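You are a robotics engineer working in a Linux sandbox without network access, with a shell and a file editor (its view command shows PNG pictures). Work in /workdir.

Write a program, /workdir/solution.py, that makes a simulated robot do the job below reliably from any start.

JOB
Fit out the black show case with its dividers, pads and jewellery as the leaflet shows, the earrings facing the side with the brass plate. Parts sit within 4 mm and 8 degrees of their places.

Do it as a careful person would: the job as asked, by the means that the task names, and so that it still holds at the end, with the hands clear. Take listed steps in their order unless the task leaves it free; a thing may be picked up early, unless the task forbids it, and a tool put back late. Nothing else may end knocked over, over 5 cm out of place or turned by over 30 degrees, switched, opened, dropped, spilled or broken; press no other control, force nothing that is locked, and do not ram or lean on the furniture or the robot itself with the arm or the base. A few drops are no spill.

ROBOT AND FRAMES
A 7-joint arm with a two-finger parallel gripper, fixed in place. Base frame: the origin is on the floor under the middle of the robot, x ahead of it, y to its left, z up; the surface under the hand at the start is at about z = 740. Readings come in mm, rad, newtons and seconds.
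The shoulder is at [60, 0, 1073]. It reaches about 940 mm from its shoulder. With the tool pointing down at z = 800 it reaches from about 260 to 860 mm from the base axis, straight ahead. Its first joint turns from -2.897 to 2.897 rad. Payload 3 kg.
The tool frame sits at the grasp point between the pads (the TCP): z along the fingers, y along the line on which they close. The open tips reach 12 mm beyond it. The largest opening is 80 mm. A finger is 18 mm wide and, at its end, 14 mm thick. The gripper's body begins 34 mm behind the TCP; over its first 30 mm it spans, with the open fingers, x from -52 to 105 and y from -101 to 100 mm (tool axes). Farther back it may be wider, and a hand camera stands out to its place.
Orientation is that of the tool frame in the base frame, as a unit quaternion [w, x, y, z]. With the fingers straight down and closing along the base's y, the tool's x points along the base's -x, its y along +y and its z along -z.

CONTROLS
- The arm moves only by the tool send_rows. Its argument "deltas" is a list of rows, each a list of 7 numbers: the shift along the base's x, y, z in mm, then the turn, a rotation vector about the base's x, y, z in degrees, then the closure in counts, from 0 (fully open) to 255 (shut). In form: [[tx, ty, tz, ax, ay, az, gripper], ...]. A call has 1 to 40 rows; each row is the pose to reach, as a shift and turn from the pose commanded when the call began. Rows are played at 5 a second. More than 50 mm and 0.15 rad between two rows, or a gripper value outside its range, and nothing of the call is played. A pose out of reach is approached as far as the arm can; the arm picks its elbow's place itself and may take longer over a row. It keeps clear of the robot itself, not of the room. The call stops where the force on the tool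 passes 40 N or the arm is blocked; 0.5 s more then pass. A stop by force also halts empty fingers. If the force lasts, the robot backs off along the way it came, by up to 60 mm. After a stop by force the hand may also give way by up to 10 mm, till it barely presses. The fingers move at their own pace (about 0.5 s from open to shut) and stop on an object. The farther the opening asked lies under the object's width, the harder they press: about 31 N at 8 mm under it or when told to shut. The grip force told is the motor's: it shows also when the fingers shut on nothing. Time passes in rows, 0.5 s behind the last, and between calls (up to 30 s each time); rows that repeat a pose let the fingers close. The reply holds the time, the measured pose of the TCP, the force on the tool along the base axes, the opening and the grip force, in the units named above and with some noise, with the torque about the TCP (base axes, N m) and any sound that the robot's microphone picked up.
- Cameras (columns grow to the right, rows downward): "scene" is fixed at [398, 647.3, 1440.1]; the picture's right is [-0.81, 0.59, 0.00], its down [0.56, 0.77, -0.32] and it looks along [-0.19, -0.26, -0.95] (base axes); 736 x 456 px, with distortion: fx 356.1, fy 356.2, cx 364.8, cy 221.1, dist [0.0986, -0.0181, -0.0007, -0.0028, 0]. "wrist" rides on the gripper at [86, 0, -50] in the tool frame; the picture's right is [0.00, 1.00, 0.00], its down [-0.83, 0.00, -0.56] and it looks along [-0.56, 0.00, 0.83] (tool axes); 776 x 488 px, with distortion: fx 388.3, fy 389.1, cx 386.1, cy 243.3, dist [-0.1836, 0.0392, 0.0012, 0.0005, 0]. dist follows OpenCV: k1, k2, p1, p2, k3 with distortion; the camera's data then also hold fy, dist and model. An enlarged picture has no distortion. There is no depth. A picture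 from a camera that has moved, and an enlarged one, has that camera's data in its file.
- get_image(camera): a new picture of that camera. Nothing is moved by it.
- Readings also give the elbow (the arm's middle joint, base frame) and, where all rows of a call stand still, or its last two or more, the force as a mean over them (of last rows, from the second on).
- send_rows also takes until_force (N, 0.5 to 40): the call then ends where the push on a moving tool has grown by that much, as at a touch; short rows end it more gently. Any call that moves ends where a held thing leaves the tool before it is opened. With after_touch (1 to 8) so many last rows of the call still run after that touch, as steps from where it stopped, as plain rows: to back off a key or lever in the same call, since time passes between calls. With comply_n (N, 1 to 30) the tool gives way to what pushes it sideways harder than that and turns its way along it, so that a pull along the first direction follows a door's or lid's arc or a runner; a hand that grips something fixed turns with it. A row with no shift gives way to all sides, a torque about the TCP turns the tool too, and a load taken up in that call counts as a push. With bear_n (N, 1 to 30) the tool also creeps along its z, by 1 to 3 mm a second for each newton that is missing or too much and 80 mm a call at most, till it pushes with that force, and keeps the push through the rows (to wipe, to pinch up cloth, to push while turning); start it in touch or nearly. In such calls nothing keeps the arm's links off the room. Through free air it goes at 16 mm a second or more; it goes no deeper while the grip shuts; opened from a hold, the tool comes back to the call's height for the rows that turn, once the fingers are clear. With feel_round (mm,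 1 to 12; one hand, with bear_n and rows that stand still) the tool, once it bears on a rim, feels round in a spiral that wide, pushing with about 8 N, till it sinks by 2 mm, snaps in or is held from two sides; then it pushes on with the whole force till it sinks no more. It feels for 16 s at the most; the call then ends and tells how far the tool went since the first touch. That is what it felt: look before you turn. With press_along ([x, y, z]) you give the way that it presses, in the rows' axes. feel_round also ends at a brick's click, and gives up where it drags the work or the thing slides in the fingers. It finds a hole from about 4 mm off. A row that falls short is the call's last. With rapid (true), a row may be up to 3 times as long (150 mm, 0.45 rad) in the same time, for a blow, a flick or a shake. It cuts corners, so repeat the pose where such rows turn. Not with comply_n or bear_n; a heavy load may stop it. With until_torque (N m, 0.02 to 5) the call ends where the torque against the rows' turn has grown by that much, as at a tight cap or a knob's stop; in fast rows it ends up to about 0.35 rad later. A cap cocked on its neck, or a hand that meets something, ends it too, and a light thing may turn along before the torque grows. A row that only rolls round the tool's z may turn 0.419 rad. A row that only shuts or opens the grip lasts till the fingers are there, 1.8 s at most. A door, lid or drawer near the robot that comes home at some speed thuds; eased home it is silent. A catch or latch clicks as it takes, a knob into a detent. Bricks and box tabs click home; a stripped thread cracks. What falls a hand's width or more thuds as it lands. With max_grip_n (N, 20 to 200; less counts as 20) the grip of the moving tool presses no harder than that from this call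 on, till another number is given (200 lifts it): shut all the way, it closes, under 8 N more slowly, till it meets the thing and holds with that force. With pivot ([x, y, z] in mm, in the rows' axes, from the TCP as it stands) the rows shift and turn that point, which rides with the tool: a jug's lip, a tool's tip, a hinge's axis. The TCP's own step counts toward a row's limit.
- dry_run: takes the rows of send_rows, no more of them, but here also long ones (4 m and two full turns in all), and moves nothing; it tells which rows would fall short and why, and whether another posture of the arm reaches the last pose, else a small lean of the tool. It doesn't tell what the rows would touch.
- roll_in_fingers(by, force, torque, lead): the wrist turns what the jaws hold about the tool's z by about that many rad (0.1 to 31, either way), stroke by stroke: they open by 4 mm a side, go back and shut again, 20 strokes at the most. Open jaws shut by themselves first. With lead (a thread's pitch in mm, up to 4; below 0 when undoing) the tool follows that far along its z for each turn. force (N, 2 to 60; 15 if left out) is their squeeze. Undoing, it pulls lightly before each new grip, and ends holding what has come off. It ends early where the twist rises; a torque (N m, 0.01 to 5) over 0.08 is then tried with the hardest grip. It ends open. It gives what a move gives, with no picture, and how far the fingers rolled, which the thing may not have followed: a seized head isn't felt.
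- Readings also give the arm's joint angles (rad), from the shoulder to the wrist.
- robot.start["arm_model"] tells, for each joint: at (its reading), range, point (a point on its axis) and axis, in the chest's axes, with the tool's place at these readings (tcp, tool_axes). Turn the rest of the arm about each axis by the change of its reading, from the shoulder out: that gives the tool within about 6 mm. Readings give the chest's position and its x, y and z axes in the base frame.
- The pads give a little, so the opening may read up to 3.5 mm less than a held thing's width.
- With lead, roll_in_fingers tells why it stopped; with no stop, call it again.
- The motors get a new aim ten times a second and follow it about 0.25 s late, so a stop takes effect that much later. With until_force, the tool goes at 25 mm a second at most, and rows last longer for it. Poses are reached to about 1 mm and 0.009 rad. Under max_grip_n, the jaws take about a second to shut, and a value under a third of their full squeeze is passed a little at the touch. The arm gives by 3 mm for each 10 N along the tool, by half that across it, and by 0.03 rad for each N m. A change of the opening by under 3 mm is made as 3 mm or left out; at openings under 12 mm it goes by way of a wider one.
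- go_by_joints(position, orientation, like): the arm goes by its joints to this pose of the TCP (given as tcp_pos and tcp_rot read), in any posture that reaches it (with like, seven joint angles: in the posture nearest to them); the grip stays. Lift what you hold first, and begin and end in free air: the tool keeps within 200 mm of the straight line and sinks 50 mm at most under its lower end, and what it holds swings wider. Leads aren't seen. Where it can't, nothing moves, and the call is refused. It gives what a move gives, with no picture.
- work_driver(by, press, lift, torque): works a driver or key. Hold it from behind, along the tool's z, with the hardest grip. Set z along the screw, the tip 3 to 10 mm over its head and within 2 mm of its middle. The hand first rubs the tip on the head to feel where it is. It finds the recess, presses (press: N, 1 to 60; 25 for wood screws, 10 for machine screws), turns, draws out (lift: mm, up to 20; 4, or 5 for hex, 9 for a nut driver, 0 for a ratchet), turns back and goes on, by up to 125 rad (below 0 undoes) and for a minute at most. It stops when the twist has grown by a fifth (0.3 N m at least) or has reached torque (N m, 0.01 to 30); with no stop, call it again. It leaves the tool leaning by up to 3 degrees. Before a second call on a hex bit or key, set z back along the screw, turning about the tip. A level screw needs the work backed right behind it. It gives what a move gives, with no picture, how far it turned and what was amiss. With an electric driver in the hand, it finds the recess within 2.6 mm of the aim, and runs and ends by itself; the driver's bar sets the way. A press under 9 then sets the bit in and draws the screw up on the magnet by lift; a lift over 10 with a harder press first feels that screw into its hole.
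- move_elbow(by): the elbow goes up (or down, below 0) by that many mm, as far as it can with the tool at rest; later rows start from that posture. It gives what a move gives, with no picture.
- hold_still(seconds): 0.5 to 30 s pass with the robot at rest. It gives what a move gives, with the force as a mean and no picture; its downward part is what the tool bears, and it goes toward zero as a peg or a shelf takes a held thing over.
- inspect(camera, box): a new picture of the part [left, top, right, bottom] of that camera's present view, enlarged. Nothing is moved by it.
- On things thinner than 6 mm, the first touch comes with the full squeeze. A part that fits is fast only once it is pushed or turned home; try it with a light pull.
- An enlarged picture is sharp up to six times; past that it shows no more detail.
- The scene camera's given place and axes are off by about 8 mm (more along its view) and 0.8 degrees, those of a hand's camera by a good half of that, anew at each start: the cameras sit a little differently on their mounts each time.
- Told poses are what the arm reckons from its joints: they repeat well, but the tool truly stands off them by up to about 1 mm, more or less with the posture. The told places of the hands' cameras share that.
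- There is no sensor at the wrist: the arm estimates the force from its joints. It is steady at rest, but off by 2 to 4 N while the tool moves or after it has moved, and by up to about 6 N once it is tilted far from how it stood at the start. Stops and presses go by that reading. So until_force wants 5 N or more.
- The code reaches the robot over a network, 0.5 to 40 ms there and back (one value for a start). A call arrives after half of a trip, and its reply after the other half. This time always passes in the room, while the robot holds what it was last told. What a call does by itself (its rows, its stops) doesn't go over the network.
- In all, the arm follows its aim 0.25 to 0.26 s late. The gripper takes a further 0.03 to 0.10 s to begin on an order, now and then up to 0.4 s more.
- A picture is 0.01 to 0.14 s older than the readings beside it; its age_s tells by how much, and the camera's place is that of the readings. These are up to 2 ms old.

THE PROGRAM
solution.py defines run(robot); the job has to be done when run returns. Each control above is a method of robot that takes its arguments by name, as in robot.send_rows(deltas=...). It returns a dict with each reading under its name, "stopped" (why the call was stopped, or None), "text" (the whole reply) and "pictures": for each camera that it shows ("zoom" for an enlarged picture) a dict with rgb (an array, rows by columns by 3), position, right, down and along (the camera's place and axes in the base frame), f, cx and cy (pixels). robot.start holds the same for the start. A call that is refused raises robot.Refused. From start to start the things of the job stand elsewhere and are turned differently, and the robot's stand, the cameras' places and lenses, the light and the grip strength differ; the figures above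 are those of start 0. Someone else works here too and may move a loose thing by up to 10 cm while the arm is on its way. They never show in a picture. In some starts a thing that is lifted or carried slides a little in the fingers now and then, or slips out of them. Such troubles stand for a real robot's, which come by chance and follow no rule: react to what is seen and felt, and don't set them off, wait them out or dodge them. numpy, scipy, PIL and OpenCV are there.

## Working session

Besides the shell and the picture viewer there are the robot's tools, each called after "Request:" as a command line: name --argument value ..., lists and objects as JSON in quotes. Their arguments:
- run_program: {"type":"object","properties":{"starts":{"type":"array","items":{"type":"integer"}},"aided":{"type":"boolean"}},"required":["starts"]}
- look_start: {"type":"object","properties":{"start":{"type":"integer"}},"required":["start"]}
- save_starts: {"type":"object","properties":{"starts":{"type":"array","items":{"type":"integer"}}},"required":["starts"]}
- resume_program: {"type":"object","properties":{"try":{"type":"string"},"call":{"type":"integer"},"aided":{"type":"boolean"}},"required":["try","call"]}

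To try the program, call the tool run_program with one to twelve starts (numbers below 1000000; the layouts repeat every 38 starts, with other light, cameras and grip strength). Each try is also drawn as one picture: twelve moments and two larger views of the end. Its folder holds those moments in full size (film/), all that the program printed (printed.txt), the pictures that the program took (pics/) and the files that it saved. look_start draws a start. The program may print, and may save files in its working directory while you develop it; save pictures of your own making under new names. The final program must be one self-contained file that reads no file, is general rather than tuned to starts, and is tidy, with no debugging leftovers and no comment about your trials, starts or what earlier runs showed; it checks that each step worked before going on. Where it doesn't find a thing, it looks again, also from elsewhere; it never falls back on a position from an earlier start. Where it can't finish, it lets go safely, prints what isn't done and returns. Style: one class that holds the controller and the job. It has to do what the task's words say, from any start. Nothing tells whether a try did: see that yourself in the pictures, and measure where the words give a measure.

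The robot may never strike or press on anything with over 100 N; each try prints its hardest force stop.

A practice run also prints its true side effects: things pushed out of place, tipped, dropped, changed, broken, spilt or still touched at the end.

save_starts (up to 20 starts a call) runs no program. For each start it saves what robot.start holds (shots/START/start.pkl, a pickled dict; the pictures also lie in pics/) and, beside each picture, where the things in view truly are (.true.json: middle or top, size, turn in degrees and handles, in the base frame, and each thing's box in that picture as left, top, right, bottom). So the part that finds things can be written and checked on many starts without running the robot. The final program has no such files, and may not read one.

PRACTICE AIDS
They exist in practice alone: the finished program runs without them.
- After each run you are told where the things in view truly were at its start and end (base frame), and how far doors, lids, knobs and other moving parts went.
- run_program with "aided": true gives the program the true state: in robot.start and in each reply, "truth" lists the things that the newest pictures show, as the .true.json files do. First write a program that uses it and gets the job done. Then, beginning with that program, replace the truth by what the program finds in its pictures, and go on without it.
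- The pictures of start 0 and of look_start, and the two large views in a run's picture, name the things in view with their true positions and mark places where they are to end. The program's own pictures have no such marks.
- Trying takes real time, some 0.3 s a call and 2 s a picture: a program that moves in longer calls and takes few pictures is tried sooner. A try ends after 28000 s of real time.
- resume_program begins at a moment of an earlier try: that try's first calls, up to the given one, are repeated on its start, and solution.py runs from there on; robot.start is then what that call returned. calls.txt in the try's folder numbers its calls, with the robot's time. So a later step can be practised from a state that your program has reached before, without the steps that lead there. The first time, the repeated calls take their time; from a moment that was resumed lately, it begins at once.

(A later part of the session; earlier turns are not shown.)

View /workdir/w/m.png

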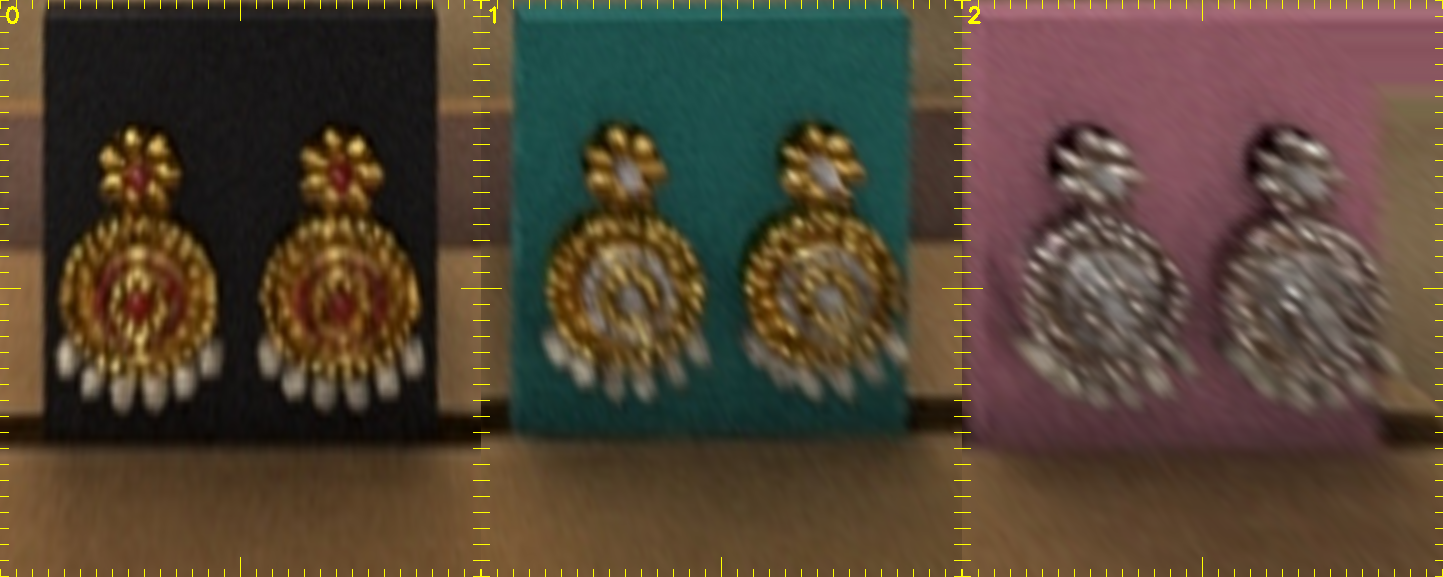

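```bash
cd /workdir; ls; ls runs; wc -l src/*.py w/*.py; cat src/a_geometry.py
```

```text
pics
runs
shots
solution.py
src
start0
w
002_start1
004_start2
005_start2
006_start2
007_start2
008_start2
009_start2
010_start13
010_start17
011_start38
011_start41
011_start42
011_start44
011_start49
011_start54
011_start60
011_start62
011_start64
011_start70
012_start2
013_start2
014_start108
014_start77
014_start78
014_start83
014_start85
014_start88
015_start108
015_start77
015_start78
015_start83
   386 src/a_geometry.py
   253 src/b_vision.py
   179 src/c_arm.py
   292 src/d_find.py
   320 src/e_job.py
  1430 w/_all.py
    42 w/base.py
    11 w/build.py
    31 w/cal.py
    37 w/collect.py
    75 w/dev.py
    10 w/ed.py
    21 w/geo.py
    54 w/geo2.py
    23 w/geo3.py
    82 w/lib.py
     7 w/main.py
    13 w/main_x.py
    13 w/mont.py
     4 w/show.py
    10 w/t1.py
     7 w/t10.py
    21 w/t11.py
     7 w/t12.py
    12 w/t13.py
    16 w/t14.py
    10 w/t15.py
    17 w/t16.py
    10 w/t17.py
    12 w/t2.py
    23 w/t3.py
    21 w/t4.py
    34 w/t5.py
    35 w/t6.py
    11 w/t7.py
    20 w/t8.py
    33 w/t9.py
     7 w/tr.py
    70 w/v0.py
    19 w/world.py
  3678 total
"""Fits out the black show case with dividers, pads and jewellery as its leaflet shows.

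The parts are found with the hand camera, first by colour and outline and then by fitting the
edges of their shapes. A held part and its place are measured in one picture just before the
part goes in. Lengths are in mm and angles in rad; a pose is a 4 x 4 matrix.
"""
from itertools import product
from types import SimpleNamespace

import cv2
import numpy as np
from scipy.ndimage import gaussian_filter1d
from scipy.optimize import least_squares
from scipy.spatial.transform import Rotation

DEG = np.pi / 180
UP = np.array([0.0, 0.0, 1.0])
TOOL_DOWN = np.diag([-1.0, 1.0, -1.0])


# ---------------------------------------------------------------- poses

def turn(vector):
    return Rotation.from_rotvec(vector).as_matrix()


def turn_vector(matrix):
    return Rotation.from_matrix(matrix[:3, :3]).as_rotvec()


def pose_of(position=(0, 0, 0), axes=np.eye(3)):
    pose = np.eye(4)
    pose[:3, :3], pose[:3, 3] = axes, position
    return pose


def flat(x, y, z, yaw=0.0):
    return pose_of((x, y, z), turn(UP * yaw))


def twist(six):
    return pose_of(six[:3], turn(six[3:6]))


def inverse(pose):
    return pose_of(-pose[:3, :3].T @ pose[:3, 3], pose[:3, :3].T)


def carry(pose, points):
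    return np.asarray(points, float) @ pose[:3, :3].T + pose[:3, 3]


def shifted(pose, shift):
    return pose_of(pose[:3, 3] + shift, pose[:3, :3])


def heading(vector):
    return np.arctan2(vector[1], vector[0])


def tilt_of(pose):
    return np.arccos(np.clip(pose[2, 2], -1, 1))


def levelled(pose):
    return flat(*pose[:3, 3], heading(pose[:3, 0]))


def unit(vectors):
    return vectors / (np.linalg.norm(vectors, axis=-1, keepdims=True) + 1e-12)


def swing(start, end):
    """The rotation vector of the shortest turn from one direction to another."""
    axis = np.cross(start, end)
    return unit(axis) * np.arctan2(np.linalg.norm(axis), np.dot(start, end))


def tool_axes(yaw, lean=0.0):
    """Fingers down with the camera looking towards yaw; a lean swings the tips that way."""
    return turn(UP * yaw) @ turn([0, -lean, 0]) @ TOOL_DOWN


# ---------------------------------------------------------------- shapes
# A solid is a row [normal, offset] for each of its faces. An edge sample is a row of its
# point, its tangent and the normals of the two faces that meet there.

def box(low, high):
    return np.c_[np.vstack([np.eye(3), -np.eye(3)]), np.r_[high, -np.array(low, float)]]


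def prism(radius, bottom, top):
    angles = np.arange(12) * np.pi / 6
    walls = np.c_[np.cos(angles), np.sin(angles), np.zeros(12), np.full(12, radius)]
    return np.vstack([walls, [0, 0, 1, top], [0, 0, -1, -bottom]])


def line(start, end, normal, other, spacing=4.0):
    start, end = np.array(start, float), np.array(end, float)
    count = max(2, round(np.linalg.norm(end - start) / spacing))
    steps = (np.arange(count)[:, None] + 0.5) / count
    return np.c_[start + (end - start) * steps,
                 np.tile(np.r_[unit(end - start), normal, other], (count, 1))]


def box_edges(low, high, spacing=4.0, foot=True):
    corners, edges = np.array([low, high], float), []
    for along, first, second in product(range(3), (0, 1), (0, 1)):
        a, b = [axis for axis in range(3) if axis != along]
        if b == 2 and second == 0 and not foot:
            continue
        start, end = corners[0].copy(), corners[1].copy()
        start[a] = end[a] = corners[first, a]
        start[b] = end[b] = corners[second, b]
        trim = (end - start) * 0.08 if end[along] - start[along] < 12 else unit(end - start)
        edges.append(line(start + trim, end - trim, np.eye(3)[a] * (2 * first - 1),
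                          np.eye(3)[b] * (2 * second - 1), spacing))
    return np.vstack(edges)


def rectangle(half_x, half_y, frame, spacing):
    """The edges of a rectangle that is drawn on the frame's plane."""
    corners = carry(frame, [(x * half_x, y * half_y, 0) for x, y in ((-1, -1), (1, -1), (1, 1), (-1, 1))])
    return np.vstack([line(corners[k - 1], corners[k], frame[:3, 2], frame[:3, 2], spacing) for k in range(4)])


def circle(radius, z, normal, other, count=36):
    """Normals are given as (outward, upward)."""
    angles = np.arange(count) * 2 * np.pi / count
    out = np.c_[np.cos(angles), np.sin(angles), np.zeros(count)]
    return np.c_[out * radius + UP * z, np.cross(UP, out),
                 out * normal[0] + UP * normal[1], out * other[0] + UP * other[1]]


def cone_outline(cone, eye):
    """The two lines along which a cone (radius, z, radius, z) is seen to end."""
    r0, z0, r1, z1 = cone
    reach = (r0 + (r1 - r0) * (eye[2] - z0) / (z1 - z0)) / max(np.hypot(*eye[:2]), 1e-6)
    edges = [np.zeros((0, 12))]
    for side in (1, -1) if abs(reach) < 0.9 else ():
        angle = heading(eye) + side * np.arccos(reach)
        out = np.array([np.cos(angle), np.sin(angle), 0])
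        edges.append(line(out * r0 + UP * z0, out * r1 + UP * z1, unit(eye), unit(eye), 2.5))
    return np.vstack(edges)


def shape(kind, half, height, solids, edges, cones=(), turns=1, outline=None, bore=0.0):
    """The origin is under the middle of the foot.

    turns counts the yaws that look alike (0 for a band); the outline is what shows from above.
    """
    outline = rectangle(*half, flat(0, 0, height), 3) if outline is None else outline
    return SimpleNamespace(kind=kind, half=np.array(half, float), height=height, solids=solids,
                           edges=np.vstack(edges), cones=cones, turns=turns, outline=outline, bore=bore)


def case_shape():
    (x, y), (a, b), top = CASE_OUTER, CASE_INNER, CASE_HEIGHT
    solids, edges = [box((-x, -y, 0), (x, y, CASE_FLOOR))], []
    slots = [(s * a, 0, (s, 0, 0)) for s in (1, -1)]
    slots += [(q * PITCH / 2, s * b, (0, s, 0)) for s, q in product((1, -1), repeat=2)]
    for s in (1, -1):
        solids += [box((min(s * a, s * x), -y, 0), (max(s * a, s * x), y, top)),
                   box((-x, min(s * b, s * y), 0), (x, max(s * b, s * y), top))]
        edges += [line((3 - x, s * y, top), (x - 3, s * y, top), UP, UP),
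                  line((s * x, 3 - y, top), (s * x, y - 3, top), UP, UP)]
        for u, v in ((3 - a, -45), (-35, 35), (45, a - 3)):
            edges.append(line((u, s * b, top), (v, s * b, top), (0, -s, 0), (0, -s, 0)))
        for u, v in ((3 - b, -5), (5, b - 3)):
            edges.append(line((s * a, u, top), (s * a, v, top), (-s, 0, 0), (-s, 0, 0)))
    for u, v, out in slots:
        mouth, out = np.array([u, v, top]), np.array(out, float)
        side = np.cross(UP, out)
        edges.append(line(mouth + 3.9 * out - side, mouth + 3.9 * out + side, UP, UP))
        edges += [line(mouth + s * side + out, mouth + s * side + 3 * out, UP, UP)
                  for s in (2.3, -2.3)]
    return shape("case", CASE_OUTER, top, solids, edges, turns=2)


def divider_shape(kind, half, notches):
    low, high = (-half, -2, 0), (half, 2, DIVIDER_HEIGHT)
    edges = box_edges(low, high, 3.0)
    for x in notches:
        edges = edges[np.abs(edges[:, 0] - x) > 4.5]
    ends = [line((s * half, -1.2, high[2]), (s * half, 1.2, high[2]), UP, (s, 0, 0), 0.4)
            for s in (1, -1)]
    return shape(kind, (half, 2), DIVIDER_HEIGHT, [box(low, high)], [edges, *ends], turns=2)


def pad_shape(kind, height, solids, edges, cones=(), turns=4):
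    low, high = (-PAD_HALF, -PAD_HALF, 2.0), (PAD_HALF, PAD_HALF, PAD_TOP)
    return shape(kind, (PAD_HALF, PAD_HALF), height, [box(low, high), *solids],
                 [box_edges(low, high, 3.0), *edges], cones, turns,
                 rectangle(PAD_HALF, PAD_HALF, flat(0, 0, PAD_TOP), 3))


def cream_shape():
    bars = [((-27, a, PAD_TOP), (27, b, 19)) for a, b in ((1.42, 9.95), (-9.95, -1.42))]
    return pad_shape("cream", 19, [box(*bar) for bar in bars],
                     [box_edges(*bar, 3.0, foot=False) for bar in bars], turns=2)


def band_shape(kind, inner, lip, outer, height):
    top = [circle(lip, height, (0, 1), (0, 1)), circle(inner, height, (0, 1), (0, 1))]
    foot = [circle(inner, 0, (-1, 0), (-1, 0))] + [circle(outer, 0, (1, 0), (1, 0))] * (lip == outer)
    return shape(kind, (outer, outer), height, [prism(outer, 0, height)], top + foot, turns=0,
                 outline=np.vstack(top), bore=inner)


def card_shape():
    """The earrings hang on the side of -y."""
    low, high = (-25, -1, 0), (25, 1, 64)
    ends = [line((s * 25, -0.6, z), (s * 25, 0.6, z), UP * (z - 1) / 63, (s, 0, 0), 0.3)
            for s, z in product((1, -1), (0, 64))]
    return shape("card", (25, 1), 64, [box(low, high)], [box_edges(low, high, 3.0), *ends])


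def slab_shape(kind, half_x, half_y, height):
    low, high = (-half_x, -half_y, 0), (half_x, half_y, height)
    return shape(kind, (half_x, half_y), height, [box(low, high)], [box_edges(low, high, foot=False)], turns=2)


def card_holder_shape():
    bars = [((-124.8, a, 0), (124.8, b, 14)) for a, b in ((1.5, 18), (-18, -1.5))]
    return shape("card holder", (124.8, 18), 14, [box(*bar) for bar in bars],
                 [box_edges(*bar) for bar in bars], turns=2)


def board_shape():
    cloth = rectangle(415.8, 165.8, flat(0, 0, BOARD_HEIGHT), 8)
    return shape("board", (420, 170), BOARD_HEIGHT, [box((-420, -170, 0), (420, 170, BOARD_HEIGHT))],
                 [cloth], turns=2, outline=cloth)


def leaflet_shape():
    sheet = pose_of((0, 0, 136), turn([60 * DEG, 0, 0]))
    wedge = np.vstack([box((-212, -80, 0), (212, 110, 268)), [*sheet[:3, 2], sheet[:3, 2] @ sheet[:3, 3]]])
    return shape("leaflet", (210, 80), 268, [wedge],
                 [rectangle(210, 150.5, sheet, 10), rectangle(49, 33.5, sheet @ flat(100.7, -104.5, 0), 5)])


CASE_OUTER, CASE_INNER, CASE_HEIGHT, CASE_FLOOR = (128.85, 88.85), (117.95, 77.95), 30.0, 7.0
PITCH, DIVIDER_HEIGHT, PAD_HALF, PAD_TOP = 80.0, 22.0, 37.33, 5.4
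TABLE_Z, BOARD_HEIGHT = 740.0, 9.0

CASE = case_shape()
LONG = divider_shape("long", 121.35, (-PITCH / 2, PITCH / 2))
SHORT = divider_shape("short", 81.4, ())
CREAM = cream_shape()
BLUE = pad_shape("blue", 41.5, [prism(7.6, PAD_TOP, 31), prism(5.5, 31, 41.5)],
                 [circle(4.05, 41.5, (0, 1), (0, 1), 10)], [(7.6, 8, 7.6, 30), (7.25, 32, 4.4, 40.5)])
RED = pad_shape("red", 38.3, [prism(23.9, PAD_TOP, 33.2), prism(21, 33.2, 38.3)],
                [circle(23.9, 33.2, (0.7, 0.7), (1, 0)), circle(19.9, 38.3, (0, 1), (0, 1))],
                [(23.9, 8, 23.9, 32)])
RING = band_shape("ring", 8.8, 11.1, 11.1, 8.8)
BANGLE = band_shape("bangle", 25.3, 27.1, 29.3, 11.8)
CARD = card_shape()
DIVIDER_HOLDER = slab_shape("divider holder", 55, 47, 12)
CARD_HOLDER = card_holder_shape()
BOARD = board_shape()
LEAFLET = leaflet_shape()


def alike(form, pose, other):
    """The pose that shows the shape as this one does and is turned most like the other."""
    yaw = heading((inverse(pose) @ other)[:3, 0])
    pitch = 2 * np.pi / (form.turns or 3600)
    return pose @ flat(0, 0, 0, round(yaw / pitch) * pitch)


def placed(solid, pose, grow=0.0):
    normals = solid[:, :3] @ pose[:3, :3].T
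    return np.c_[normals, solid[:, 3] + normals @ pose[:3, 3] + grow]


def joined(form, others):
    """A shape together with others, each given with its pose in the first one's axes."""
    edges, solids = [form.edges], list(form.solids)
    for other, pose in others:
        turned = (other.edges.reshape(-1, 4, 3) @ pose[:3, :3].T).reshape(-1, 12)
        turned[:, :3] += pose[:3, 3]
        edges.append(turned[other.edges[:, 2] == other.height])
        solids += [placed(solid, pose) for solid in other.solids]
    return shape(form.kind, form.half, form.height, solids, edges)


def gap(points, solids):
    """How far the points stay outside of all the solids; below zero where one is inside."""
    return min(((points @ s[:, :3].T - s[:, 3]).max(1).min() for s in solids), default=np.inf)


def hidden(eye, points, solids):
    """Which points have one of the solids between them and the eye."""
    rays, covered = points - eye, np.zeros(len(points), bool)
    for solid in solids:
        rate = rays @ solid[:, :3].T + 1e-9
        at = (solid[:, 3] - solid[:, :3] @ eye) / rate
        enter = np.where(rate < 0, at, 0).max(1)
        covered |= (enter < np.where(rate > 0, at, 1).min(1)) & (enter < 1)
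    return covered


# ---------------------------------------------------------------- the hand, in the tool's axes

def finger_boxes(opening):
    boxes = []
    for x, thick, back, front in ((9, 14.5, -9, 12), (10, 22, -22, -9), (12, 30, -36, -22)):
        near, far = opening / 2, opening / 2 + thick
        boxes += [((-x, near, back), (x, far, front)), ((-x, -far, back), (x, -near, front))]
    return boxes


def skin(low, high, spacing):
    """Points all over the outside of a box."""
    grid = np.meshgrid(*[np.linspace(a, b, int((b - a) / spacing) + 2) for a, b in zip(low, high)])
    points = np.stack(grid, -1).reshape(-1, 3)
    return points[((points == low) | (points == high)).any(1)]


HAND_BODY = np.vstack([skin((-52, -101, -110), (52, 101, -34), 12),
                       skin((52, -45, -110), (105, 45, -34), 12),
                       skin((-70, -70, -280), (70, 70, -110), 35)])
LEANS = np.array([0, 8, -8, 16, -16, 24, -24, 32, -32, 40, -40]) * DEG


def finger_points(opening):
    return np.vstack([skin(low, high, 3.5 if high[2] > 0 else 6) for low, high in finger_boxes(opening)])


def grips(yaws, width, tips, offsets=(0,), stiffness=1.0, drop=0.0):
    """Ways to hold a shape: poses of the tool in its axes, with the fingertips down to a height."""
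    found = []
    for yaw, offset, lean in product(yaws, offsets, LEANS):
        axes = tool_axes(yaw * DEG, lean)
        touch = carry(flat(0, 0, 0, yaw * DEG), (-offset, 0, tips + 4 * np.cos(lean) + 9 * abs(np.sin(lean))))
        found.append(SimpleNamespace(pose=pose_of(touch - 8 * axes[:, 2], axes), width=width, drop=drop,
                                     cost=stiffness * (lean / (16 * DEG)) ** 2 + drop / 3))
    return found


# Dividers are held off their middle, so that the camera sees their near end. Round the ends of
# a cream pad's bars the fingers don't fit into its cell, so it is let go a little above its seat.
ALL_ROUND = range(0, 360, 15)
GRIPS = {
    "long": grips((0, 180), 4, 10, (52,), 3),
    "short": grips((0, 180), 4, 10, (15,), 3),
    "cream": grips((0, 180), 19.9, 7.5) + grips((90, 270), 54, 11, drop=14),
    "blue": grips(ALL_ROUND, 15.2, 13),
    "red": grips(ALL_ROUND, 47.8, 20),
    "bangle": grips(ALL_ROUND, 57, 4, stiffness=3),
    "ring": grips(ALL_ROUND, 22.2, 1.8, stiffness=3),
    "card": grips((0, 180), 2, 51),
    "card holder": grips((0, 180), 36, 3, range(-105, 106, 15)),
}


# ---------------------------------------------------------------- the leaflet's steps

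def step(form, colour, x, y, z, mouth, yaw=0.0, drop=0.0, play=0.35):
    """A part's seat in the case's axes; the brass plate is at -y.

    The part meets what guides it mouth above its seat, and is let go drop above it.
    """
    return SimpleNamespace(form=form, colour=colour, seat=flat(x, y, CASE_FLOOR + z, yaw),
                           mouth=mouth, drop=drop, play=play)


RIM = CASE_HEIGHT - CASE_FLOOR
STEPS = (
    step(LONG, "pale wood", 0, 0, 0, RIM, play=0.27),
    *[step(SHORT, "pale wood", x, 0, 0, RIM, 90 * DEG, play=0.27) for x in (-40, 40)],
    *[step(CREAM, "cream", x, 40, 0, RIM) for x in (-80, 0, 80)],
    step(BLUE, "blue", -80, -40, 0, RIM),
    step(RED, "red", 0, -40, 0, RIM),
    step(BLUE, "blue", 80, -40, 0, RIM),
    step(BANGLE, "silver", 0, -40, PAD_TOP, RED.height - PAD_TOP, drop=14.5, play=0.7),
    step(RING, "gold", -80, -40, PAD_TOP, BLUE.height - PAD_TOP, drop=2, play=0.4),
    step(BANGLE, "gold", 0, -40, PAD_TOP + 12, RED.height - PAD_TOP - 12, drop=2.5, play=0.7),
    step(RING, "silver", 80, -40, PAD_TOP, BLUE.height - PAD_TOP, drop=2, play=0.4),
    *[step(CARD, colour, x, 40, PAD_TOP, CREAM.height - PAD_TOP, play=0.25)
      for colour, x in (("black", 0), ("teal", 80), ("pink", -80))],
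)

# Where the camera is aimed to see the whole board, given from the case as the robot sees it.
SURVEY = ((0, -100), (290, -100), (-290, -100))
WIDER_SURVEY = ((420, 30), (140, -190), (-140, -190), (-420, 30), (0, 20))
```

```bash
cd /workdir; cat src/b_vision.py
```

```text
# ---------------------------------------------------------------- pictures and edge fits

# The logarithms of red / green and green / blue, each with its span, and the range of green.
COLOURS = {
    "cloth": ((0.27, 0.1), (0.15, 0.1), (0, 1.1)),
    "cream": ((0.07, 0.11), (0.12, 0.13), (0.42, 1.1)),
    "blue": ((-0.15, 0.25), (-0.5, 0.28), (0, 1.1)),
    "red": ((1.05, 0.45), (-0.15, 0.28), (0, 1.1)),
    "wood": ((0.3, 0.13), (0.46, 0.16), (0, 1.1)),
    "pale wood": ((0.14, 0.16), (0.3, 0.14), (0.4, 1.1)),
    "brass": ((0.4, 0.25), (0.85, 0.65), (0, 1.1)),
    "gold": ((0.25, 0.35), (1.1, 0.75), (0, 1.1)),
    "silver": ((0.05, 0.12), (0.03, 0.12), (0.2, 1.1)),
    "pink": ((0.45, 0.25), (-0.12, 0.17), (0, 1.1)),
    "black": ((0.06, 0.13), (0.02, 0.12), (0, 0.42)),
    "teal": ((-0.87, 0.5), (0.06, 0.25), (0, 1.1)),
}


def project(view, points):
    """Pixels of points given in the camera's axes."""
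    depth = np.maximum(points[..., 2], 1)
    x, y = points[..., 0] / depth, points[..., 1] / depth
    k1, k2, p1, p2, k3 = view.dist
    r = np.minimum(x * x + y * y, 3)
    gain = 1 + r * (k1 + r * (k2 + r * k3))
    return np.stack([x * gain + 2 * p1 * x * y + p2 * (r + 2 * x * x),
                     y * gain + p1 * (r + 2 * y * y) + 2 * p2 * x * y], -1) * view.focal + view.centre


def sample(image, pixels, kind=cv2.INTER_LINEAR):
    pixels = pixels.astype(np.float32)
    return cv2.remap(image, pixels[..., 0], pixels[..., 1], kind, borderMode=cv2.BORDER_REPLICATE)


def in_sight(view, points, blockers=(), border=4):
    """Which points of the base frame lie in the picture with nothing in front of them."""
    local = carry(inverse(view.camera), points)
    pixels, size = project(view, local), np.array(view.image.shape[1::-1])
    seen = (local[:, 2] > 15) & ((pixels > border) & (pixels < size - border)).all(1)
    seen[seen] = ~hidden(view.camera[:3, 3], points[seen], [*view.fingers, *blockers])
    return seen


def visible_edges(view, form, pose, blockers):
    eye = carry(inverse(pose), view.camera[:3, 3])
    edges = np.vstack([form.edges, *[cone_outline(cone, eye) for cone in form.cones]])
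    towards = unit(eye - edges[:, :3])
    away, facing = np.sort([(edges[:, 6:9] * towards).sum(1), (edges[:, 9:] * towards).sum(1)], 0)
    # An edge shows as part of the outline, or between two faces that are both well in view.
    seen = ((away < 0) & (facing > 0) | (away > 0.15)) & (np.abs((edges[:, 3:6] * towards).sum(1)) < 0.985)
    if form.bore:
        at_top = edges[:, :2] + towards[:, :2] * (form.height - edges[:, 2:3]) / towards[:, 2:]
        seen &= (np.hypot(*edges[:, :2].T) > form.bore + 0.1) | (np.hypot(*at_top.T) < form.bore + 0.01)
    edges, own = edges[seen], [placed(solid, pose, -0.5) for solid in form.solids if not form.bore]
    return edges[in_sight(view, carry(pose, edges[:, :3]), [*own, *blockers])]


def find_edges(view, to_camera, edges, reach):
    """Seeks a step in colour up to reach pixels across each sample: where, which way, how clear."""
    pixels = project(view, carry(to_camera, edges[:, :3]))
    along = unit(project(view, carry(to_camera, edges[:, :3] + 0.1 * edges[:, 3:6])) - pixels)
    across = np.c_[-along[:, 1], along[:, 0]]
    offsets = np.arange(-reach - 3, reach + 3.1, 0.5)
    rays = pixels[:, None] + across[:, None] * offsets[:, None]
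    profile = np.mean([sample(view.image, rays + k * along[:, None], cv2.INTER_CUBIC)
                       for k in (-2, -1, 0, 1, 2)], 0)
    slope = 2 * gaussian_filter1d(profile, 1.6, axis=1, order=1)
    size = np.linalg.norm(slope, axis=2)
    contrast = np.linalg.norm(slope / (gaussian_filter1d(profile, 3, axis=1) + 0.06), axis=2)
    peaks = (size[:, 1:-1] > size[:, :-2]) & (size[:, 1:-1] >= size[:, 2:])
    merit = peaks * (np.abs(offsets[1:-1]) <= reach) * np.minimum(contrast[:, 1:-1], 0.25)
    merit *= np.exp(-(offsets[1:-1] / reach) ** 2)
    rows, best = np.arange(len(edges)), merit.argmax(1) + 1
    before, at, after = size[rows, best - 1], size[rows, best], size[rows, best + 1]
    offset = offsets[best] + np.clip(0.25 * (before - after) / (before - 2 * at + after - 1e-9), -1, 1)
    clear = np.clip((contrast[rows, best] - 0.03) / 0.08, 0, 1) * (merit.max(1) > 0)
    return pixels + across * offset[:, None], across, clear


def fit_edges(views, samples, model, spread, reaches, start=0.0):
    """Finds the numbers x, expected within spread of zero, that lay the samples on the edges seen.

    model(x) gives the shape's pose in each view's camera, samples(x) its visible samples there.
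    Returns x and the share of the samples that lie on an edge.
    """
    spread, x, support = np.array(spread, float), np.zeros(len(spread)) + start, 0.0
    for reach in reaches:
        sets = samples(x)
        if sum(len(edges) for edges in sets) < 12:
            return x, 0.0
        found = [find_edges(view, to_camera, edges, reach) if len(edges) else None
                 for view, to_camera, edges in zip(views, model(x), sets)]

        def misses(numbers):
            return np.concatenate([((project(view, carry(to_camera, edges[:, :3])) - hit[0]) * hit[1]).sum(1)
                                   for view, to_camera, edges, hit in zip(views, model(numbers), sets, found)
                                   if hit])

        clear, miss = np.concatenate([hit[2] for hit in found if hit]), misses(x)
        slopes = np.array([(misses(x + nudge) - miss) * 1e3 for nudge in np.diag(spread) * 1e-3]).T
        step = np.zeros(len(x))
        for _ in range(6):
            weight = clear / (1 + ((miss + slopes @ step) / (0.3 * reach)) ** 2) ** 2 * 4 / reach
            step = -np.linalg.solve(slopes.T @ (slopes * weight[:, None]) + np.eye(len(x)),
                                    slopes.T @ (weight * miss) + x / spread)
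        x = x + step * spread
        support = np.mean(clear * np.exp(-((miss + slopes @ step) / 1.2) ** 2))
    return x, support


def fit_pose(views, form, pose, spread, reaches, blockers=(), pivot=None, start=0.0):
    """Fits a shape near a pose; spread holds for shifts along and turns about the pivot's axes."""
    pivot = pose @ flat(0, 0, form.height / 2) if pivot is None else pivot
    rest, eyes = inverse(pivot) @ pose, [inverse(view.camera) for view in views]

    def moved(x):
        return pivot @ twist(x) @ rest

    x, support = fit_edges(views, lambda x: [visible_edges(v, form, moved(x), blockers) for v in views],
                           lambda x: [eye @ moved(x) for eye in eyes], spread, reaches, start)
    return moved(x), support


def edge_field(colours, blur=0.0):
    """The edges of a picture as vectors of twice their angle, up to one long."""
    colours = cv2.GaussianBlur(colours, (0, 0), blur) if blur else colours
    dx, dy = (cv2.Sobel(np.log(colours + 0.06), -1, *order) / 8 for order in ((1, 0), (0, 1)))
    field = np.dstack([(dx * dx - dy * dy).sum(2), 2 * (dx * dy).sum(2)])
    return -field / ((dx * dx + dy * dy).sum(2) + 0.07 ** 2)[..., None]


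def best_fit(views, form, starts, spread, reaches, blockers=(), pivot=None, draws=2000):
    """Rates many poses scattered round the starts, fits the most likely ones and keeps the best."""
    nudges = np.random.default_rng(0).uniform(-1.4, 1.4, (draws, 6)) * spread
    turns, fits = Rotation.from_rotvec(nudges[:, 3:]).as_matrix(), []
    fields = [cv2.GaussianBlur(view.field, (0, 0), reaches[0] / 4) for view in views]
    for start in starts:
        about, rating = start @ flat(0, 0, form.height / 2) if pivot is None else pivot, np.zeros(draws)
        for view, field in zip(views, fields):
            edges = visible_edges(view, form, start, blockers)
            edges = edges[::len(edges) // 150 + 1]
            if len(edges):
                ends = carry(inverse(about) @ start, np.vstack([edges[:, :3], edges[:, :3] + edges[:, 3:6]]))
                ends = ends @ turns.transpose(0, 2, 1) + nudges[:, None, :3]
                pixels, ahead = np.split(project(view, carry(inverse(view.camera) @ about, ends)), 2, 1)
                (u, v), found = unit(ahead - pixels).transpose(2, 0, 1), sample(field, pixels)
                rating += (found[..., 0] * (u * u - v * v) + found[..., 1] * 2 * u * v).sum(1)
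        fits += [fit_pose(views, form, start, spread, reaches, blockers, pivot, nudge)
                 for nudge in (0.0, *nudges[np.argsort(-rating)[:5]])]
    return max(fits, key=lambda fit: fit[1])


def plan_view(view, z, step, blockers=()):
    """The picture laid out on a level plane: its colours, its edges and where it is known."""
    eye, along = view.camera[:3, 3], view.camera[:3, 2]
    distance = (z - eye[2]) / min(along[2], -0.6)
    frame = flat(*(eye + along * distance)[:2], z, heading(view.camera[:3, 0]))
    half = np.array([1.15, 0.8]) * distance
    u, v = np.meshgrid(*[np.arange(-h, h, step) for h in half])
    points = carry(frame, np.stack([u, v, 0 * u], -1))
    known = in_sight(view, points[::3, ::3].reshape(-1, 3), blockers).reshape(u[::3, ::3].shape)
    known = np.repeat(np.repeat(known, 3, 0), 3, 1)[:u.shape[0], :u.shape[1]].astype(np.float32)
    smooth = cv2.GaussianBlur(view.image, (0, 0), 0.4 + 100 * step / distance)
    colours = sample(smooth, project(view, carry(inverse(view.camera), points)))
    return SimpleNamespace(colours=colours, field=edge_field(colours) * known[..., None], known=known,
                           corner=frame @ flat(*-half, 0))


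def search(view, form, floor, colour, count, blockers=()):
    """The most likely places of a shape that stands on a level floor, as (score, pose).

    A place scores for edges along the shape's outline, and for the colour just within it only.
    """
    size = np.hypot(*form.half)
    step = 0.33 * np.sqrt(size)
    edges = form.outline
    plan = plan_view(view, floor + edges[0, 2], step, blockers)
    paint = (tint(plan.colours, colour) * plan.known).astype(np.float32) if colour else 0 * plan.known
    layers, reach = (*plan.field.transpose(2, 0, 1), plan.known, paint), int(size / step) + 5
    best, best_yaw = np.full(paint.shape, -9, np.float32), np.zeros(paint.shape)
    for yaw in np.arange(0, 2 * np.pi / form.turns, 1.6 * step / size) if form.turns else [0.0]:
        points, tangents = edges[:, :3] @ turn(UP * yaw).T / step, edges[:, 3:6] @ turn(UP * yaw).T
        angles, inward = 2 * heading(tangents.T), 2.2 * np.cross(UP, tangents)
        kernels = np.zeros((4, 2 * reach + 1, 2 * reach + 1), np.float32)
        for layer, offset, weights in ((0, 0, np.cos(angles)), (1, 0, np.sin(angles)), (2, 0, 1),
                                       (3, inward, 1), (3, -inward, -1)):
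            cells = np.round(points + offset).astype(int) + reach
            np.add.at(kernels[layer], (cells[:, 1], cells[:, 0]), weights / len(edges))
        cosine, sine, seen, painted = (cv2.filter2D(layer, -1, kernel, borderType=cv2.BORDER_CONSTANT)
                                       for layer, kernel in zip(layers, kernels))
        score = (cosine + sine + painted) / np.maximum(seen, 0.8)
        best_yaw[score > best] = yaw
        best = np.maximum(best, score)
    found = []
    for _ in range(count):
        row, column = np.unravel_index(best.argmax(), best.shape)
        yaw = best_yaw[row, column]
        found.append((best[row, column], plan.corner @ flat(column * step, row * step, -edges[0, 2], yaw)))
        taken = cv2.boxPoints(((float(column), float(row)), tuple((2 * form.half + 10) / step), yaw / DEG))
        cv2.fillConvexPoly(best, taken.astype(np.int32), -9)
    return found


def tint(colours, name):
    """How well the colours, given as red, green and blue, match the named one: from 0 to 1."""
    red, green, blue = np.moveaxis(np.log(colours + 0.02), -1, 0)
    (warm, warm_span), (yellow, yellow_span), (darkest, lightest) = COLOURS[name]
    match = np.exp(-((red - green - warm) / warm_span) ** 4 - ((green - blue - yellow) / yellow_span) ** 4)
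    return match * (colours[..., 1] >= darkest) * (colours[..., 1] <= lightest)


def colours_at(views, points, blockers=()):
    """The colours that the views show at points of the base frame, one row for each sight."""
    colours = [sample(view.image, project(view, carry(inverse(view.camera), points))[None])[0]
               [in_sight(view, points, blockers)] for view in views]
    return np.vstack([np.zeros((0, 3)), *colours])


def find_case(view, guesses=(), blockers=()):
    """The pose of the case in a picture and how well its edges fit there."""
    places = search(view, CASE, TABLE_Z + BOARD_HEIGHT, "black", 2, blockers)
    return best_fit([view], CASE, [*guesses, *[pose for _, pose in places]], (10, 10, 9, 0.01, 0.01, 0.025),
                    (6, 4, 3, 2), blockers, draws=4000)


def calibrate(views, sightings, mount):
    """Fits the camera's place on the hand and the level pose of the case that the views show.

    The sightings are the poses of the case in the first of the views.
    """
    spread = np.array([6, 6, 6, 0.008, 0.008, 0.008, 15, 15, 8, 0.05])
    case = levelled(sightings[0])
    rim = CASE.edges[::12, :3]
    marks = [project(view, carry(inverse(view.camera) @ alike(CASE, pose, case), rim))
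             for view, pose in zip(views, sightings)]

    def model(x):
        return [inverse(view.tool @ mount @ twist(x[:6])) @ case @ flat(*x[6:]) for view in views]

    def misses(x):
        return np.r_[x / spread, np.ravel([project(view, carry(to_camera, rim)) - mark
                                           for view, to_camera, mark in zip(views, model(x), marks)]) / 3]

    x = least_squares(misses, np.zeros(10), x_scale=spread, loss="soft_l1").x
    mount, case = mount @ twist(x[:6]), case @ flat(*x[6:])
    for view in views:
        view.camera = view.tool @ mount
    edges = [visible_edges(view, CASE, case, ()) for view in views]
    x, support = fit_edges(views, lambda _: edges, model, spread, (6, 4, 3, 2))
    return mount @ twist(x[:6]), case @ flat(*x[6:]), support
```

```bash
cd /workdir; cat src/c_arm.py
```

```text
# ---------------------------------------------------------------- the controller and the job

def thing(form, colour=None):
    """Something on the table; seat is its pose in the case's axes once it has been put in."""
    name = form.kind if colour in (None, form.kind) else f"{colour} {form.kind}"
    return SimpleNamespace(name=name, form=form, colour=colour, pose=None, seat=None)


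class ShowCaseFitter:
    """Moves the arm, keeps track of the things on the table and does the job."""

    def __init__(self, robot):
        self.robot = robot
        self.grip = 0
        self.note(robot.start)
        self.aim = self.tool
        picture = robot.start["pictures"]["wrist"]
        self.told_mount = inverse(self.tool) @ pose_of(picture["position"], self.camera_axes(picture))
        self.mount = self.told_mount
        model = robot.start["arm_model"]
        self.shoulder = np.add(robot.start["chest position"], model["point"][1])
        low, high = model["range"][6]
        self.yaw_range = (-high + 0.1, -low - 0.1)

        self.table_z, self.middle = TABLE_Z, None
        self.facing = heading(self.tool[:3, 3] - self.shoulder)
        self.case, self.board, self.leaflet = thing(CASE), thing(BOARD, "cloth"), thing(LEAFLET)
        self.divider_holder, self.card_holder = thing(DIVIDER_HOLDER, "wood"), thing(CARD_HOLDER, "wood")
        self.parts = [thing(step.form, step.colour) for step in STEPS]
        self.things = [self.case, self.board, self.leaflet, self.divider_holder, self.card_holder, *self.parts]
        self.held = self.hold = self.gripped = None
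        self.holder_home = None

    # ------------------------------------------------------------ readings

    def note(self, reply):
        w, x, y, z = reply["tcp_rot"]
        self.tool = pose_of(reply["tcp_pos"], Rotation.from_quat([x, y, z, w]).as_matrix())
        self.force = np.array(reply["force"], float)
        self.opening = reply["grip_width"]
        self.stopped = reply["stopped"]

    @staticmethod
    def camera_axes(picture):
        axes = np.array([picture["right"], picture["down"], picture["along"]]).T
        return Rotation.from_matrix(axes).as_matrix()

    def look(self):
        """A picture of the hand camera, with the arm at rest."""
        self.note(self.robot.hold_still(seconds=0.5))
        picture = self.robot.get_image(camera="wrist")["pictures"]["wrist"]
        # The camera's axes are told more finely than the tool's.
        self.tool = pose_of(self.tool[:3, 3], self.camera_axes(picture) @ self.told_mount[:3, :3].T)
        image = picture["rgb"].astype(np.float32) / 255
        return SimpleNamespace(
            image=image, field=edge_field(image, 0.8), tool=self.tool, camera=self.tool @ self.mount,
            focal=np.array([picture["f"], picture.get("fy", picture["f"])]),
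            centre=np.array([picture["cx"], picture["cy"]]), dist=picture.get("dist", np.zeros(5)), places={},
            fingers=[placed(box(*corners), self.tool, 1.2) for corners in finger_boxes(self.opening)])

    # ------------------------------------------------------------ reach and clearance

    def lean_and_yaw(self, pose):
        """Splits the tool's turn; the yaw is unwrapped the way the last joint can go."""
        lean = swing(-UP, pose[:3, 2])
        middle = heading(pose[:3, 3] - self.shoulder) + np.mean(self.yaw_range)
        yaw = heading((turn(-lean) @ pose[:3, :3] @ TOOL_DOWN)[:, 0])
        return lean, middle + (yaw - middle + np.pi) % (2 * np.pi) - np.pi

    def stretch(self, pose):
        """The distance from the shoulder to the wrist."""
        arm = pose[:3, 3] - 207 * pose[:3, 2] - self.shoulder
        along = arm @ pose[:3, 2]
        return np.hypot(np.linalg.norm(arm - along * pose[:3, 2]) - 88, along)

    def in_reach(self, pose):
        yaw = self.lean_and_yaw(pose)[1] - heading(pose[:3, 3] - self.shoulder)
        return 195 < self.stretch(pose) < 710 and self.yaw_range[0] < yaw < self.yaw_range[1]

    def reaches(self, *poses):
        """Asks the arm whether it can go through these poses."""
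        path = [pose for start, end in zip((self.aim, *poses), poses)
                for pose in self.between(start, end, 300, 0.8)]
        try:
            return "fall short" not in self.robot.dry_run(deltas=self.rows(path))["text"]
        except self.robot.Refused:
            return False

    def solids(self, without=(), grow=0.0):
        """What is known to stand in the room, less these things and the one in the hand."""
        return [placed(solid, item.pose, grow) for item in self.things
                if item.pose is not None and not any(item is other for other in (self.held, *without))
                for solid in item.form.solids]

    def room(self, poses, points, without=()):
        """How far points that ride with the tool stay clear of everything at these poses."""
        points = np.vstack([carry(pose, points) for pose in poses])
        return min(gap(points, self.solids(without)), points[:, 2].min() - self.table_z)

    def hand_points(self):
        load = [carry(self.hold, self.held.form.edges[:, :3])] if self.held else []
        return np.vstack([HAND_BODY, finger_points(self.opening)[::3], *load])

    # ------------------------------------------------------------ motion

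    def between(self, start, end, step=45.0, angle=0.14):
        """Poses along a straight line, as far apart as two rows may be."""
        (lean0, yaw0), (lean1, yaw1) = self.lean_and_yaw(start), self.lean_and_yaw(end)
        shift = end[:3, 3] - start[:3, 3]
        count = np.ceil(max(np.linalg.norm(shift) / step, 1,
                            (np.linalg.norm(lean1 - lean0) + abs(yaw1 - yaw0)) / angle))
        return [pose_of(start[:3, 3] + k * shift,
                        turn(lean0 + k * (lean1 - lean0)) @ tool_axes(yaw0 + k * (yaw1 - yaw0)))
                for k in np.arange(1, count + 1) / count]

    def rows(self, poses):
        return [[*map(float, pose[:3, 3] - self.aim[:3, 3]),
                 *map(float, turn_vector(pose[:3, :3] @ self.aim[:3, :3].T) / DEG), self.grip]
                for pose in poses]

    def follow(self, poses, **options):
        """Plays the poses as rows and tells whether the arm got to the last one."""
        for first in range(0, len(poses), 40):
            part = poses[first:first + 40]
            reply = self.robot.send_rows(deltas=self.rows(part), **options)
            self.note(reply)
            self.aim = part[-1]
            if self.stopped or "out of reach" in reply["text"]:
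                self.aim = self.tool
                return False
        return True

    def move(self, pose, step=45.0, **options):
        return self.follow(self.between(self.aim, pose, step), **options)

    def rise(self, height, step=10.0):
        return self.move(shifted(self.aim, UP * height), step)

    def open_to(self, opening):
        grip = int(np.clip(round(255 * (1 - opening / 80)), 0, 255))
        if grip != self.grip:
            self.grip = grip
            self.follow([self.aim])

    def travel(self, pose):
        """Goes up, across and down to a pose, as low as the things on the way allow."""
        points, step = self.hand_points(), 35.0 if self.held else 45.0

        def raised(corner, height):
            return shifted(corner, UP * max(0.0, self.table_z + height - carry(corner, points)[:, 2].min()))

        hub = pose_of(self.shoulder * (1, 1, 0) + turn(UP * self.facing) @ (480, 0, self.table_z + 120))
        for hubs, height in product(((), (self.aim, pose)), range(64, 200, 22)):
            corners = [raised(corner, height) for corner in
                       (self.aim, *[pose_of(hub[:3, 3], end[:3, :3]) for end in hubs], pose)]
            across = [p for start, end in zip(corners, corners[1:]) for p in self.between(start, end, step)]
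            needed = min(14, self.room(corners[:1], points) - 1, self.room(corners[-1:], points) - 1)
            if all(map(self.in_reach, across)) and self.room(across, points) > max(needed, 4):
                return self.follow(self.between(self.aim, corners[0], 20) + across
                                   + self.between(corners[-1], pose, 20))
        return False

    def camera_pose(self, target, distance, yaw, slant):
        """The tool's pose that has the camera look at a point, slant off the vertical."""
        axes = tool_axes(yaw, slant - np.arccos(self.mount[2, 2]))
        return pose_of(target - axes @ carry(self.mount, (0, -0.08 * distance, distance)), axes)

    def view_of(self, target, distance, yaws, slants=(30, 38, 46, 54, 62, 20, 10), without=()):
        """A picture of a point from the first of these sides that the hand can get to."""
        for yaw, slant in product(yaws, slants):
            pose = self.camera_pose(np.array(target), distance, yaw, slant * DEG)
            eye = carry(pose, self.mount[:3, 3])
            if (self.in_reach(pose) and self.room([pose], self.hand_points()) > 14
                    and not hidden(eye, np.array([target]) + 8 * UP, self.solids(without, -1))[0]
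                    and self.reaches(pose) and self.travel(pose)):
                return self.look()
        return None
```

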